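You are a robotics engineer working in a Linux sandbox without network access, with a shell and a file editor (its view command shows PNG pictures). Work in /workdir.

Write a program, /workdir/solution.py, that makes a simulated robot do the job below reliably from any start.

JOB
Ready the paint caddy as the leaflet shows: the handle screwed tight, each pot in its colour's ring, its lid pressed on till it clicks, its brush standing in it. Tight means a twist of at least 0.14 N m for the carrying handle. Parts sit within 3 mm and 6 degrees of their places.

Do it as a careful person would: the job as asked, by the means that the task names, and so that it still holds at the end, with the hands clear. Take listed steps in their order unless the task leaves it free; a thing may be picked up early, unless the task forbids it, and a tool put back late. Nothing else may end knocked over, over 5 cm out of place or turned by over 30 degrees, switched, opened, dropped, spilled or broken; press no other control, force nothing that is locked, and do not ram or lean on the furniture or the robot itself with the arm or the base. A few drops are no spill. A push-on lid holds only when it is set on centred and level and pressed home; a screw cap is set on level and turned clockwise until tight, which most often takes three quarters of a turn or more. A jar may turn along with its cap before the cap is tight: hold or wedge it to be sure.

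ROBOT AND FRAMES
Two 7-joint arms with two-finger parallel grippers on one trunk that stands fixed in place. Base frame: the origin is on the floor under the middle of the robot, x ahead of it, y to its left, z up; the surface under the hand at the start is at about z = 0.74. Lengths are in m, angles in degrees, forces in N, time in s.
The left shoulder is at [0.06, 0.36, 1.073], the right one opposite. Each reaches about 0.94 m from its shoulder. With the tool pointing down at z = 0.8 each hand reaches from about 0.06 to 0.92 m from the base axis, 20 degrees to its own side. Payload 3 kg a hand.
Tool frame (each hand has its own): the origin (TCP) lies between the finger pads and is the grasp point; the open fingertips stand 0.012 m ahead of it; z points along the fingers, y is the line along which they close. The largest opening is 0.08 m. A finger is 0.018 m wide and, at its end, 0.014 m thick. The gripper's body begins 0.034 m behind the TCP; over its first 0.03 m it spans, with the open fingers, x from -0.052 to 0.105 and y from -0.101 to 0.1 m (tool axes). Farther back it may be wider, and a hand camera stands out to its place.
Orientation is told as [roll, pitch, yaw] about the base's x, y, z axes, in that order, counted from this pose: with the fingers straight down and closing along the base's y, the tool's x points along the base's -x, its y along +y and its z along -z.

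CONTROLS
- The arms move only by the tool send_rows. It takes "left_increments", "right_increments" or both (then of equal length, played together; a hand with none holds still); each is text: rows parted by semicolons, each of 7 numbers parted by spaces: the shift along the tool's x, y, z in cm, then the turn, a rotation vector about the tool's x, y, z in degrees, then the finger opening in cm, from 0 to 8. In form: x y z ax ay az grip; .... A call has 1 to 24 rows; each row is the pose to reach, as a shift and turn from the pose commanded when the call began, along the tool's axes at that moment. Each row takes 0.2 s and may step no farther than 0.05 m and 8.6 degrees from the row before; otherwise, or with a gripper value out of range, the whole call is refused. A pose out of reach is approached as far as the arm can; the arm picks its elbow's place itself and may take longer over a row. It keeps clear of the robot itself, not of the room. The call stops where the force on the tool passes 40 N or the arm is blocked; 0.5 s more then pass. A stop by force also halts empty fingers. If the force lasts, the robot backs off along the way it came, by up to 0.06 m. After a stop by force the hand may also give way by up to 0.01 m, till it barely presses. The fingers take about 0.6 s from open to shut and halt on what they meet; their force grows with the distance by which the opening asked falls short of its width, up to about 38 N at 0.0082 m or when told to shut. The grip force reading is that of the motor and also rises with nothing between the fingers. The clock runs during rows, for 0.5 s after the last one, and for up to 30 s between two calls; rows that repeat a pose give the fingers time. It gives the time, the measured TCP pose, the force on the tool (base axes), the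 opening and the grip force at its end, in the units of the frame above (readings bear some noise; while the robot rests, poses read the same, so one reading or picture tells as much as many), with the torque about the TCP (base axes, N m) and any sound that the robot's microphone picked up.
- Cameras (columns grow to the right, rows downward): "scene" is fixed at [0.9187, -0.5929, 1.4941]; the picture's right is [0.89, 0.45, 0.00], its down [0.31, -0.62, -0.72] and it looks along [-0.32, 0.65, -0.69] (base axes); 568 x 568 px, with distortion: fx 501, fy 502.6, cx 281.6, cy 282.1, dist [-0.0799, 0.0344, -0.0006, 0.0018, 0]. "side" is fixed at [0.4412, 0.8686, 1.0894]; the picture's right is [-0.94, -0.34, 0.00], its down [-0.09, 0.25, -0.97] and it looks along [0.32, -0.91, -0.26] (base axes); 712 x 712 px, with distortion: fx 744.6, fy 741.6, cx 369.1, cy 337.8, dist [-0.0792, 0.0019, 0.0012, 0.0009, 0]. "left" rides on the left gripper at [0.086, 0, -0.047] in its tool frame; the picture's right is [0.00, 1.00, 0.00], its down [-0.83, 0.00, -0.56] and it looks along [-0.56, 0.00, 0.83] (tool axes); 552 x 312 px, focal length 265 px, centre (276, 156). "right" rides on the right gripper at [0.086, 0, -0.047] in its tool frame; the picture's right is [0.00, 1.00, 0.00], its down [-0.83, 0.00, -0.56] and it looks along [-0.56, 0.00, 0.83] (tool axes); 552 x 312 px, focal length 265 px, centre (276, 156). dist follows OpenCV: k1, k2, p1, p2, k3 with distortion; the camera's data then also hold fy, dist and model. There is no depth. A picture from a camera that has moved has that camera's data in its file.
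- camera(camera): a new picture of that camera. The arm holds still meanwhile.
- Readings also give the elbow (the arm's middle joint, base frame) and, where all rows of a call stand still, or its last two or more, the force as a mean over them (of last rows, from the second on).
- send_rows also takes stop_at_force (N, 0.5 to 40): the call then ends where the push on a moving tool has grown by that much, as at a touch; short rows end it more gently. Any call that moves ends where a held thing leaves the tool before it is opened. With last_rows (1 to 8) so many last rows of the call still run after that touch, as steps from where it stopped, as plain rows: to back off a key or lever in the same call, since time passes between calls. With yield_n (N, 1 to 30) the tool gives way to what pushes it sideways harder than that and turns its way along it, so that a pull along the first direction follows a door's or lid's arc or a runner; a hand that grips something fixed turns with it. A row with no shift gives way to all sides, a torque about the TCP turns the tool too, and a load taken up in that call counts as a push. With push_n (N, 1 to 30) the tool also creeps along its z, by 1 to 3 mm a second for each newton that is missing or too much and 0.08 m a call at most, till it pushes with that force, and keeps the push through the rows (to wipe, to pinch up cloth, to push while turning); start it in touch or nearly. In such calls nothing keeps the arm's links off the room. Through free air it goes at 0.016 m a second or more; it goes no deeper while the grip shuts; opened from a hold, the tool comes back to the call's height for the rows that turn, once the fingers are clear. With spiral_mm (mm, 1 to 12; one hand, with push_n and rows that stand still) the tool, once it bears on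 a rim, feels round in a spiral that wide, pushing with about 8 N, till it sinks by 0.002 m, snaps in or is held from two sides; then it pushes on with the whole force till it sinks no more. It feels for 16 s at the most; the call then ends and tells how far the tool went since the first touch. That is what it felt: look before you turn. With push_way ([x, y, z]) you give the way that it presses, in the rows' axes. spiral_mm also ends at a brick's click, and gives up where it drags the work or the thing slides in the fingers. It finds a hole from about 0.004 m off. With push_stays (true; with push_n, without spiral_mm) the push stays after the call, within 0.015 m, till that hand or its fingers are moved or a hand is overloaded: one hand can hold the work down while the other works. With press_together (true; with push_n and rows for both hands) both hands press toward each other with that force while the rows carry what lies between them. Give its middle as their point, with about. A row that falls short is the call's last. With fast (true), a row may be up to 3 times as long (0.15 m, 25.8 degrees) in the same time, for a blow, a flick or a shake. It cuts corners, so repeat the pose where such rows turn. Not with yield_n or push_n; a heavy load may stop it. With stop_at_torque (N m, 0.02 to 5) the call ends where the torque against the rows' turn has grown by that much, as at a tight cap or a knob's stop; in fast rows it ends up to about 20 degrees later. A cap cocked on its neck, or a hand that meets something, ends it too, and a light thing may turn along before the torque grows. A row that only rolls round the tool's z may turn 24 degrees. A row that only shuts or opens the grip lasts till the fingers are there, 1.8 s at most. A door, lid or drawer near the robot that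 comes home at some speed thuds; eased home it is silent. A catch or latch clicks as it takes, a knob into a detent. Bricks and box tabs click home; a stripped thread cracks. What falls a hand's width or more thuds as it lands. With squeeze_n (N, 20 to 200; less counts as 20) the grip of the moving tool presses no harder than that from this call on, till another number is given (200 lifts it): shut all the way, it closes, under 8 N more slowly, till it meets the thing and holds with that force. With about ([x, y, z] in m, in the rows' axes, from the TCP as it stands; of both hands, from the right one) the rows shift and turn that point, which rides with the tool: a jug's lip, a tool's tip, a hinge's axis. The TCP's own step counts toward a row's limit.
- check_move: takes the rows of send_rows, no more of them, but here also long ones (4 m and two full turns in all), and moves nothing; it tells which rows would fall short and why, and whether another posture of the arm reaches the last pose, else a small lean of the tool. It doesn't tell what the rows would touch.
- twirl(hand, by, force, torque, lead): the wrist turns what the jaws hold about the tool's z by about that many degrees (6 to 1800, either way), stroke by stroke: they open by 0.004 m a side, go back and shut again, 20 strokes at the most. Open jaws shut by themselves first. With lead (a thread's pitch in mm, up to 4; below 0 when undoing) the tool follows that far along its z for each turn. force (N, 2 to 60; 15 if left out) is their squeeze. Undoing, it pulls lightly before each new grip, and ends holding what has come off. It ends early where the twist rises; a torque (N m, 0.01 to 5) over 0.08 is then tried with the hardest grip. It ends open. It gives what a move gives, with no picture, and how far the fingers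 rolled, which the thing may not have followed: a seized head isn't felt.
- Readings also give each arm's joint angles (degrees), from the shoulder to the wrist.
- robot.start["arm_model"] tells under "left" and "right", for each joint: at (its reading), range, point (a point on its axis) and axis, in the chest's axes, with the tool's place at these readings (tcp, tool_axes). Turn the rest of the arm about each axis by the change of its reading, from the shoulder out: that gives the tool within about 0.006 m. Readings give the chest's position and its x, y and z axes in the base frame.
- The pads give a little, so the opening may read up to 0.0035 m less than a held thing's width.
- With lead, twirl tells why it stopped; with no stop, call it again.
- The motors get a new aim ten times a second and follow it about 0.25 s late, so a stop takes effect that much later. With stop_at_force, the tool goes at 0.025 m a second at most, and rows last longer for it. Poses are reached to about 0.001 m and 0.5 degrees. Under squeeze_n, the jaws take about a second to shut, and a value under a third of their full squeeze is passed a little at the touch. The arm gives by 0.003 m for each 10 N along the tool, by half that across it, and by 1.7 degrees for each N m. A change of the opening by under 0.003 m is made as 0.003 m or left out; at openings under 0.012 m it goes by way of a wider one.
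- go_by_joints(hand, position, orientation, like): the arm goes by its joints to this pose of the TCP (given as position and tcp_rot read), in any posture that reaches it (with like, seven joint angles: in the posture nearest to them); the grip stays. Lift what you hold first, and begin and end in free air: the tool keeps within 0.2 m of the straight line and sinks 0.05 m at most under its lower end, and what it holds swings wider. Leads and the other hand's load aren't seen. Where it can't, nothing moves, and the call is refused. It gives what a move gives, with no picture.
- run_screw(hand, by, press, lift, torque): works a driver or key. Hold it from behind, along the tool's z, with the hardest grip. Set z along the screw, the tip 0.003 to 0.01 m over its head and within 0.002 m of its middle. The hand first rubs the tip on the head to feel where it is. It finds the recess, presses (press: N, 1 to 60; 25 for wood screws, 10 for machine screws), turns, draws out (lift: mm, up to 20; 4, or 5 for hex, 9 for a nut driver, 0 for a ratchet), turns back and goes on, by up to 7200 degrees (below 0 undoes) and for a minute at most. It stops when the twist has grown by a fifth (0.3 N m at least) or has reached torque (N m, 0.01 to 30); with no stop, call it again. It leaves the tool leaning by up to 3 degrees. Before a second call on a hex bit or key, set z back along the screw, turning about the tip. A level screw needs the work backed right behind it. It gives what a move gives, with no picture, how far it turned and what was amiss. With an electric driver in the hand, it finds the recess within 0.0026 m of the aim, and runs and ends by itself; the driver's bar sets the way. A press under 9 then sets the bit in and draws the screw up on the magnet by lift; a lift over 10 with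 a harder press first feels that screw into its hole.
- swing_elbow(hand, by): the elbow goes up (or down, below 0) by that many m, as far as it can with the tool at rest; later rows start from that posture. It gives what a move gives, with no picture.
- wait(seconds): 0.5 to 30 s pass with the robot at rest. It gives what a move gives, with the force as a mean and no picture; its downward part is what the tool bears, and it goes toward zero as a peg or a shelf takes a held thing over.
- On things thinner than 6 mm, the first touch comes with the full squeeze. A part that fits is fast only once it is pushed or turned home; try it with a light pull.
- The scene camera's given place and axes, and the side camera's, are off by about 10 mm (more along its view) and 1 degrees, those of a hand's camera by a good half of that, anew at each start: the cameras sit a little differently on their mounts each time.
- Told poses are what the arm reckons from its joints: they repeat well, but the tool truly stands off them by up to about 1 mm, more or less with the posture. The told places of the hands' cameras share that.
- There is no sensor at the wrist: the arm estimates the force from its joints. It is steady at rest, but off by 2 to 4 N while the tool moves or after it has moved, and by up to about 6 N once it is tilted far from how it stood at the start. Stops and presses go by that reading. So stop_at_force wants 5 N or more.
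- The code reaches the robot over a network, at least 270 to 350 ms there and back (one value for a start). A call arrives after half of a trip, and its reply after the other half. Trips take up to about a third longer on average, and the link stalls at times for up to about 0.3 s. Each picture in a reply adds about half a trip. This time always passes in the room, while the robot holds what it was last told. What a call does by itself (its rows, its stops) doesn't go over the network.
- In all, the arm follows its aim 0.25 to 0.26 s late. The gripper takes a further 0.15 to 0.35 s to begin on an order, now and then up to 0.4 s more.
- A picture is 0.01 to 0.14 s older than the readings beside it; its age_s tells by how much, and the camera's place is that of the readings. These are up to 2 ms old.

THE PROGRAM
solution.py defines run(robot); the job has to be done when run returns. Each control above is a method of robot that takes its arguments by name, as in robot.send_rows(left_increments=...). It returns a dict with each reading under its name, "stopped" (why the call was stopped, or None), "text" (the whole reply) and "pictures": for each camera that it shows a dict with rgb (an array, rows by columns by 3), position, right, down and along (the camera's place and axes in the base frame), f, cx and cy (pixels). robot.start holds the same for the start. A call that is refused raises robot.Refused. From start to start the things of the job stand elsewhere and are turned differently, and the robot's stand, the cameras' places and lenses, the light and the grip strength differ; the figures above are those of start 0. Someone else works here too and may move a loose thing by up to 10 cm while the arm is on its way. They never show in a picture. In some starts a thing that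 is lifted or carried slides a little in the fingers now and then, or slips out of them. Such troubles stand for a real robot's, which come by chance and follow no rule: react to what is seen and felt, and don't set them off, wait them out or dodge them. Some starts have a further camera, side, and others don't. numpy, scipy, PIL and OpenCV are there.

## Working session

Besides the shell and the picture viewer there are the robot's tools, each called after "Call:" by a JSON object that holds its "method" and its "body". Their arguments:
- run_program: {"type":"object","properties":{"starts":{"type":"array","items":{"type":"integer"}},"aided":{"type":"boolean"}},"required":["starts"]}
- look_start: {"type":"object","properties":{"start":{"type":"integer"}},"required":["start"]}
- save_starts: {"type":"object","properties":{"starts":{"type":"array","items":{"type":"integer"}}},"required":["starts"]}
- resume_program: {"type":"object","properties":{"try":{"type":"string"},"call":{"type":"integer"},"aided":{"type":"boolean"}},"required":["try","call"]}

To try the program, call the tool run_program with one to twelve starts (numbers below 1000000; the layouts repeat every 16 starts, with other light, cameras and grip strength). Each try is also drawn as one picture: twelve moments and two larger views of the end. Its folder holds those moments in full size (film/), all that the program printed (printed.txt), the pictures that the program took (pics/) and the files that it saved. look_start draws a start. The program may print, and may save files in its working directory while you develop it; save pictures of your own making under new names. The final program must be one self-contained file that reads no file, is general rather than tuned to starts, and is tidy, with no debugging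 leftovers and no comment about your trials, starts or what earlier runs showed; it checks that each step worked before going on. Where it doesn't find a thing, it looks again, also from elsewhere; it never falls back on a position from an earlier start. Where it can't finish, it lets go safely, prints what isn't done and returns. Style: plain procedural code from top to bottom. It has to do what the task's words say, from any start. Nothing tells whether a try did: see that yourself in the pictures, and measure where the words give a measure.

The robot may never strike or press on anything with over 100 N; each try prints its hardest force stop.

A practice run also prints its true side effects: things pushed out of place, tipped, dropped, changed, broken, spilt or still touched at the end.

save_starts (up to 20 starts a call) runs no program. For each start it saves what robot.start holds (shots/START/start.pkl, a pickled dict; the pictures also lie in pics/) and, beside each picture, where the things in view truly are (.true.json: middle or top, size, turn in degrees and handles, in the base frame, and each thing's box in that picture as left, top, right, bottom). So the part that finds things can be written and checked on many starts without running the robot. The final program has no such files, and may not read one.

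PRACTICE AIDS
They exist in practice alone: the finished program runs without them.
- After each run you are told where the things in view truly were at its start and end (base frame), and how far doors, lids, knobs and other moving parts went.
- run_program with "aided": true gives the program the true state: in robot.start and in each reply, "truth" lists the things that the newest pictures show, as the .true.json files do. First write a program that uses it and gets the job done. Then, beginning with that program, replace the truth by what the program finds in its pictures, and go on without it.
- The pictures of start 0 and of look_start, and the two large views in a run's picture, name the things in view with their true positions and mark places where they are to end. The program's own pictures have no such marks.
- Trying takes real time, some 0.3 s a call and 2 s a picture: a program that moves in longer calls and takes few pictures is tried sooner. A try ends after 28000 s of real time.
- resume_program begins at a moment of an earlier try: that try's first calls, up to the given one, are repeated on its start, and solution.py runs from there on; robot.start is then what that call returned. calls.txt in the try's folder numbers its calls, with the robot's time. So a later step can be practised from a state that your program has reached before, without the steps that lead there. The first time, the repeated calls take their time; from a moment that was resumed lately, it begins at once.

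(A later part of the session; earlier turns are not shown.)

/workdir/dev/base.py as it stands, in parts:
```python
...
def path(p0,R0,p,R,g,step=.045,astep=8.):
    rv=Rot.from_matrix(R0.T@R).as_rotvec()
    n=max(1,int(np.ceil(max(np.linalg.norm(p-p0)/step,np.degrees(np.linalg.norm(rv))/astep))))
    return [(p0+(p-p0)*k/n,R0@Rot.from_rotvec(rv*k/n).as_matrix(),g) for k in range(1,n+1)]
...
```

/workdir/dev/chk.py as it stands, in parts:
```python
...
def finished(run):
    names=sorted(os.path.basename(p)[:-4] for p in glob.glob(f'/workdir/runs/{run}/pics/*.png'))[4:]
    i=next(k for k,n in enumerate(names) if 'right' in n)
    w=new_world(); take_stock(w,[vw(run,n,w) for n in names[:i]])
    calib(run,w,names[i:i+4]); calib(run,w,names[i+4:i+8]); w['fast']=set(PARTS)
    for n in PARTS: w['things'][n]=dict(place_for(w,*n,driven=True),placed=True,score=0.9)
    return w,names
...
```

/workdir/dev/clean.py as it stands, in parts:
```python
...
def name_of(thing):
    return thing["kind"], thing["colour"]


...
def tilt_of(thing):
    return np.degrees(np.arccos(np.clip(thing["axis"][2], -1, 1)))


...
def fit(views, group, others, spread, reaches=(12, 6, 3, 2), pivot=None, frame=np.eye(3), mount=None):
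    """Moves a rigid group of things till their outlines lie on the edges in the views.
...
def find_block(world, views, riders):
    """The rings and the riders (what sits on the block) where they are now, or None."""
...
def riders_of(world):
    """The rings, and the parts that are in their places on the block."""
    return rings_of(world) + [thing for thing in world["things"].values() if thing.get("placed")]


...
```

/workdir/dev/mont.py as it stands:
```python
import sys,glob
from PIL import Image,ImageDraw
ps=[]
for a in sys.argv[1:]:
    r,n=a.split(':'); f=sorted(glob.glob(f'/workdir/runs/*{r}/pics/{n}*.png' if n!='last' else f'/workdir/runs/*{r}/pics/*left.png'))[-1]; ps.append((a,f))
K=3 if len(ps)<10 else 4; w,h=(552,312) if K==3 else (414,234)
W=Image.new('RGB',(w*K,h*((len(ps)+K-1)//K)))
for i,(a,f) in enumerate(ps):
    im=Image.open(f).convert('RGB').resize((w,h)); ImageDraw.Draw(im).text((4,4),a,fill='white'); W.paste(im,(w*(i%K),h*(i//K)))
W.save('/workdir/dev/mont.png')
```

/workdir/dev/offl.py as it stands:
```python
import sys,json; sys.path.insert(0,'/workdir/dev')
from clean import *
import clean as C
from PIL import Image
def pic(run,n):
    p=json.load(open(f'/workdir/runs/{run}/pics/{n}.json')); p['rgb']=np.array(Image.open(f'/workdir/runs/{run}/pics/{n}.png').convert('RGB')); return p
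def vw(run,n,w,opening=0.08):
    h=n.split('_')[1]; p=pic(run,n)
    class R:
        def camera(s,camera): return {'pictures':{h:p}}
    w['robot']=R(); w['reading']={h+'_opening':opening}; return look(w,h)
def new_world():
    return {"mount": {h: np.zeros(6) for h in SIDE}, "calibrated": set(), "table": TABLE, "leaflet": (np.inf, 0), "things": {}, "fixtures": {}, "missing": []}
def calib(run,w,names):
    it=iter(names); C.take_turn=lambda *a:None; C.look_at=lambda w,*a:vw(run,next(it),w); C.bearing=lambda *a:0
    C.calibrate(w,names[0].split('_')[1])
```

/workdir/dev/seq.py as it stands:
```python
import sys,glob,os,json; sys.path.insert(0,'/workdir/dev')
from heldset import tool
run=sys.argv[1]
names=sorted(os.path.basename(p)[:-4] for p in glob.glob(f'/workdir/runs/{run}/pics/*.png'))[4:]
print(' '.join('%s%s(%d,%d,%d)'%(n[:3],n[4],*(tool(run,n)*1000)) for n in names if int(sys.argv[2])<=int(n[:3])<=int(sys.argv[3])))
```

```bash
cd /workdir && python3 dev/seq.py 040_start650992 380 520; python3 dev/mont.py $(for i in 61003 72114 83225 94336 105447 216558 327669 438770 549881 650992; do echo start$i:last; done)
cat > dev/endchk.py <<'E'
import sys; sys.path.insert(0,'/workdir/dev')
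from chk import *
for run in sorted(os.path.basename(p) for p in glob.glob('runs/'+sys.argv[1])):
    w,names=finished(run); V=[vw(run,n,w,0.03) for n in names[-2:]]
    riders=find_block(w,V,riders_of(w))
    for r in riders: w['things'][name_of(r)].update(r)
    out=[]
    for r in map(dict,riders[3:]):
        if r['kind']=='brush':
            s,c=fit(V,[r],riders,np.array([.002,.002,.0003,4,4,1]),(12,6,3,2)); out.append('%s %.1f deg (%.2f)'%(r['colour'],tilt_of(r),s))
    print(run,*out)
E
OMP_NUM_THREADS=1 python3 dev/endchk.py '040_*'
```

```text
381l(580,-60,1050) 384l(606,-248,955) 387l(679,-176,955) 390l(671,-244,920) 395l(578,420,1049) 398l(579,169,1051) 401l(579,-60,1051) 404l(602,-245,961) 407l(674,-172,961) 416r(671,-243,921) 425l(579,420,1050) 428l(578,169,1052) 431l(579,-60,1051) 437r(672,-245,917) 441r(672,-242,864) 445r(664,45,953) 470r(667,45,931) 473r(748,-236,921) 477r(749,-237,863) 481r(669,155,952) 488r(668,153,930) 494l(665,79,965) 497l(690,136,964)
040_start105447 red 0.6 deg (0.87) yellow 0.1 deg (0.96) blue 0.5 deg (1.00)
040_start216558 red 0.7 deg (1.00) yellow 0.7 deg (1.00) blue 0.4 deg (1.00)
040_start327669 red 0.4 deg (1.00) yellow 0.8 deg (0.96) blue 0.2 deg (1.00)
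040_start438770 red 0.7 deg (1.00) yellow 0.4 deg (0.96) blue 0.2 deg (0.71)
040_start549881 red 0.4 deg (0.98) yellow 0.5 deg (1.00) blue 0.1 deg (0.84)
040_start61003 red 0.6 deg (0.96) yellow 0.3 deg (0.96) blue 0.3 deg (0.98)
040_start650992 red 0.2 deg (0.98) yellow 3.8 deg (0.94) blue 1.5 deg (0.91)
040_start72114 red 0.3 deg (0.96) yellow 0.4 deg (0.98) blue 0.4 deg (0.76)
040_start83225 red 0.4 deg (0.98) yellow 0.2 deg (0.96) blue 0.1 deg (0.88)
040_start94336 red 0.0 deg (1.00) yellow 0.3 deg (1.00) blue 0.2 deg (1.00)
```

View /workdir/dev/mont.png

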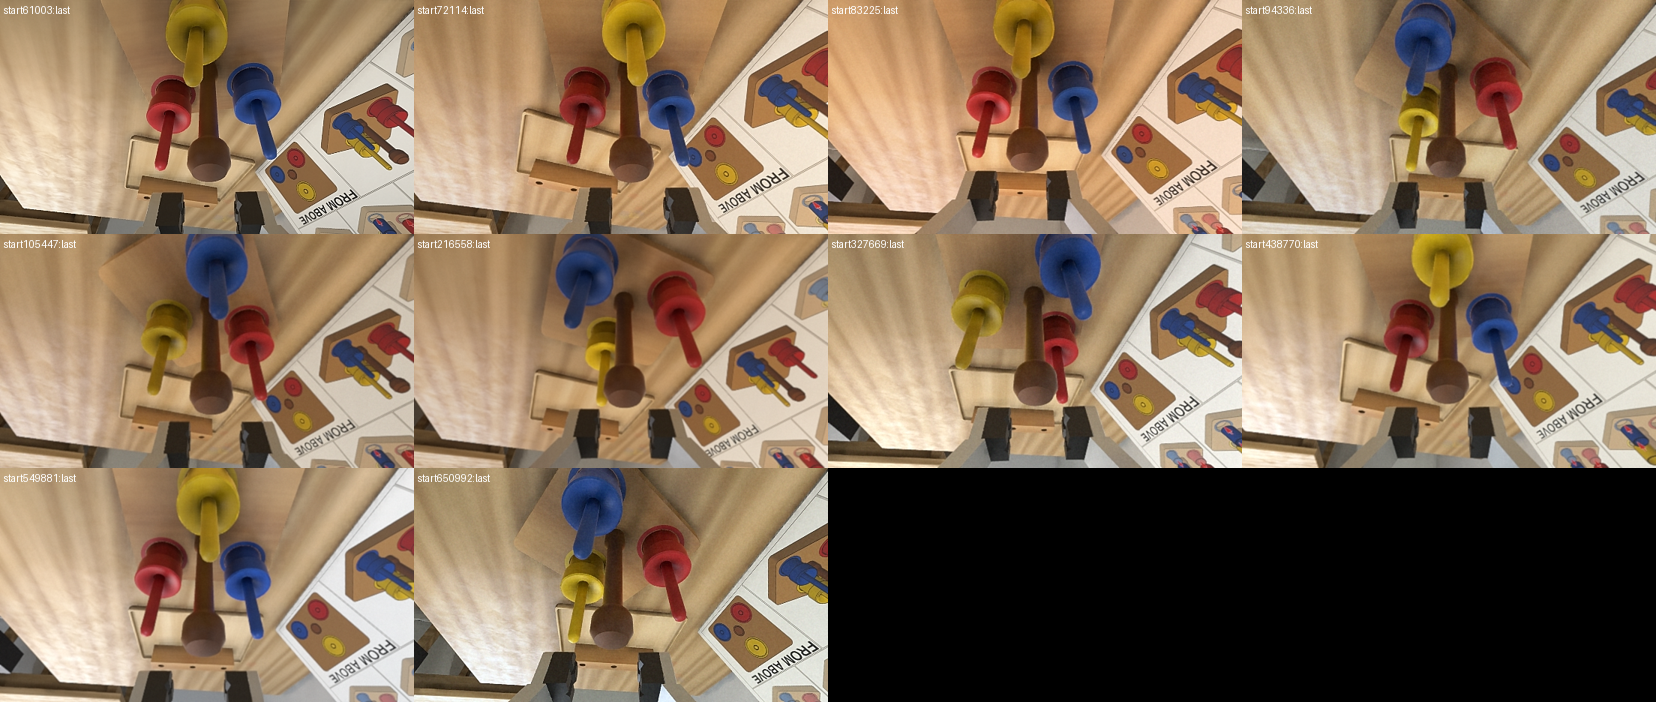

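```bash
cd /workdir && python3 dev/seq.py 040_start650992 330 381; python3 dev/mont.py 650992:384 650992:390 650992:416 650992:437 650992:445 650992:470; tail -4 runs/040_start650992/calls.txt; cmp solution.py dev/final_v4.py && cat > solution.py <<'E'
def run(robot):
    seen = {}
    for camera in ("scene", "left"):
        for thing in robot.camera(camera=camera)["truth"]:
            seen[thing["name"]] = thing
    for name, thing in seen.items():
        if any(word in name for word in ("brush", "lid", "pot", "handle")) and "tray" not in name:
            print(name, thing["centre"], thing["tilt"])
E
```

```text
331r(825,-234,863) 335r(760,95,951) 342r(760,96,929) 350l(672,-241,917) 355l(675,-240,863) 361l(579,420,1051) 364l(579,169,1050) 367l(579,-59,1049) 370l(674,-246,919) 375l(580,419,1051) 378l(580,169,1051) 381l(580,-60,1050)
446 776.0 s send_rows
447 776.3 s camera
448 777.2 s check_move
449 781.6 s send_rows
```

View /workdir/dev/mont.png

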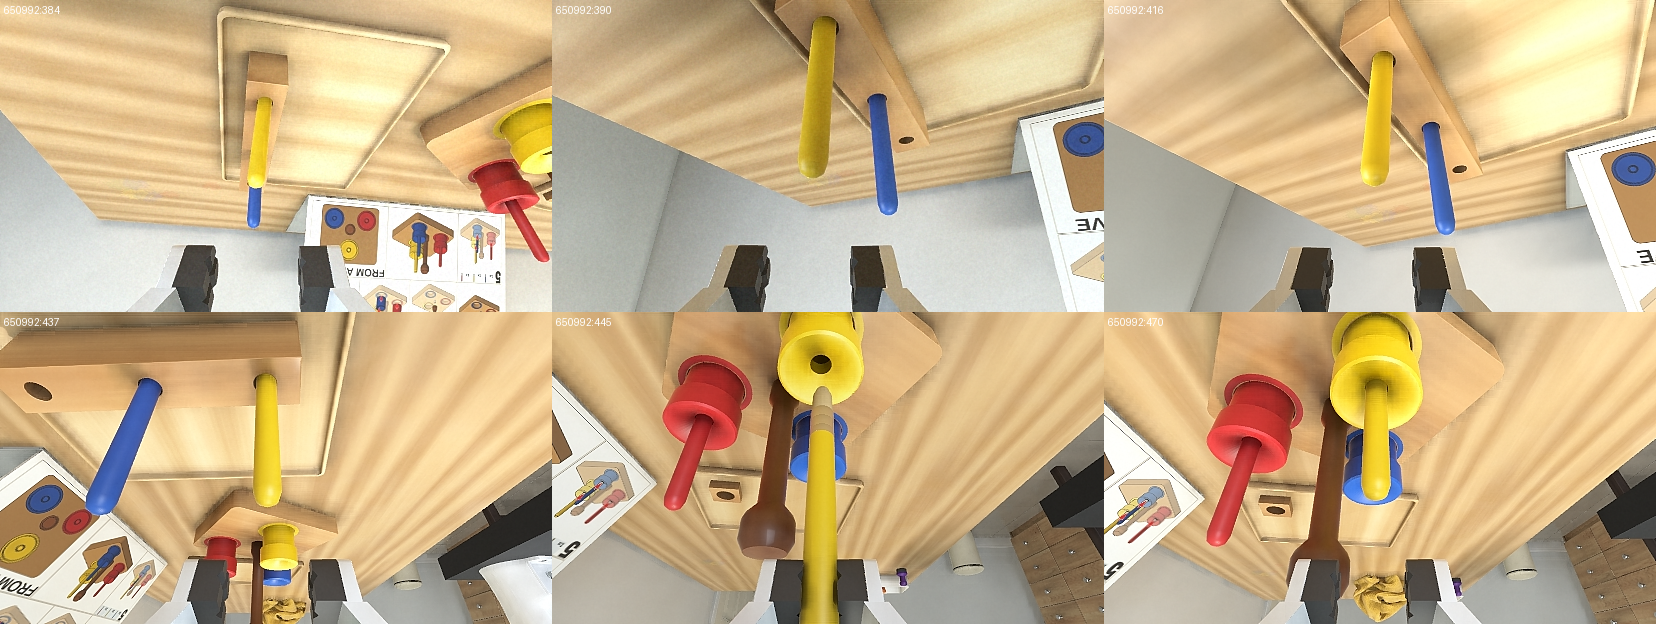

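Call:
{"method": "resume_program", "body": {"try": "040_start650992", "call": 449, "aided": true}}

```text
start 650992: the program ran to its end; ended at 783 s after 2 calls; force stops 0; side effects: none; picture: runs/041_start650992/film.png
truly, at the start (base frame, m): paint caddy block middle [0.69, 0.083, 0.762], turned 152.0 degrees; red paint pot middle [0.729, 0.407, 0.771], turned 114.0 degrees; stubby red brush middle [0.826, -0.235, 0.811], turned -88.0 degrees; yellow paint pot middle [0.675, 0.343, 0.771], turned -100.0 degrees; stubby yellow brush middle [0.676, -0.24, 0.811], turned -88.0 degrees; blue paint pot middle [0.844, 0.411, 0.771], turned -100.0 degrees; stubby blue brush middle [0.751, -0.237, 0.811], turned -88.0 degrees; carrying handle middle [0.822, 0.313, 0.819], turned 80.0 degrees; red funnel lid middle [0.747, -0.134, 0.755], turned 92.0 degrees; yellow funnel lid middle [0.661, -0.142, 0.755], turned 92.0 degrees; blue funnel lid middle [0.833, -0.134, 0.755], turned 92.0 degrees; lid and brush tray middle [0.749, -0.179, 0.764], turned -88.0 degrees; paint pot tray middle [0.752, 0.376, 0.749], turned -100.0 degrees
truly, at the end (base frame, m): paint caddy block middle [0.69, 0.086, 0.762], turned 147.0 degrees; red paint pot middle [0.761, 0.096, 0.779], turned 114.0 degrees; stubby red brush middle [0.761, 0.097, 0.823], turned -78.0 degrees; yellow paint pot middle [0.666, 0.048, 0.779], turned -89.0 degrees; stubby yellow brush middle [0.666, 0.046, 0.824], turned -73.0 degrees; blue paint pot middle [0.67, 0.153, 0.779], turned -99.0 degrees; stubby blue brush middle [0.67, 0.153, 0.823], turned -89.0 degrees; carrying handle middle [0.698, 0.099, 0.846], turned -135.0 degrees; red funnel lid middle [0.761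, 0.097, 0.81], turned 2.0 degrees; yellow funnel lid middle [0.666, 0.048, 0.81], turned 118.0 degrees; blue funnel lid middle [0.67, 0.153, 0.81], turned 102.0 degrees; purple dabber middle [0.42, 0.83, 0.765], turned -90.0 degrees; orange dabber middle [0.471, 0.919, 0.769], turned -90.0 degrees; yellow painting shirt middle [0.647, 0.858, 0.772], its own corners (two of the hem, then the upper outer ends) [[0.63, 0.812, 0.741], [0.635, 0.877, 0.741], [0.63, 0.944, 0.741], [0.688, 0.797, 0.741]], the middle of its top edge [0.64, 0.899, 0.774], 19% lying open; white tub middle [0.44, 0.95, 0.76], turned -90.0 degrees
red paint pot [0.761, 0.096, 0.779] 0
stubby red brush [0.761, 0.097, 0.823] 0
yellow paint pot [0.666, 0.048, 0.779] 0
stubby yellow brush [0.666, 0.046, 0.824] 4
blue paint pot [0.67, 0.153, 0.779] 0
stubby blue brush [0.67, 0.153, 0.823] 0
carrying handle [0.698, 0.099, 0.846] 0
red funnel lid [0.761, 0.097, 0.81] 0
yellow funnel lid [0.666, 0.048, 0.81] 0
blue funnel lid [0.67, 0.153, 0.81] 0
```

```bash
cd /workdir && cp dev/final_v4.py solution.py && cmp solution.py runs/040_start650992/solution.py && echo restored
```

```text
restored
```

```bash
cd /workdir && for r in runs/038_* runs/039_* runs/040_*; do cmp -s solution.py $r/solution.py && echo same || echo "DIFFERS $r"; done | sort | uniq -c; python3 -m py_compile solution.py && wc -l solution.py; grep -c "truth\|pickle\|open(" solution.py; cat runs/038_*/printed.txt runs/039_*/printed.txt runs/040_*/printed.txt | sed 's/ready\./ready.\n/g' | grep -v '^$' | sort | uniq -c; grep -l "slipped" runs/03[89]_*/printed.txt runs/040_*/printed.txt; grep -l "isn't seen" runs/03[89]_*/printed.txt runs/040_*/printed.txt
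```

```text
     27 same
1459 solution.py
0
     27 The paint caddy is ready.
      1 blue pot: it slipped out of the fingers
      1 red brush: it slipped out of the fingers
      2 red lid: it isn't seen where it was
      1 red pot: it isn't seen where it was
      2 red pot: it slipped out of the fingers
      3 yellow brush: it isn't seen where it was
      1 yellow brush: it slipped out of the fingers
      1 yellow pot: it isn't seen where it was
runs/040_start216558/printed.txt
runs/040_start549881/printed.txt
runs/040_start61003/printed.txt
runs/040_start650992/printed.txt
runs/038_start5000/printed.txt
runs/038_start5006/printed.txt
runs/040_start216558/printed.txt
runs/040_start650992/printed.txt
runs/040_start94336/printed.txt
```

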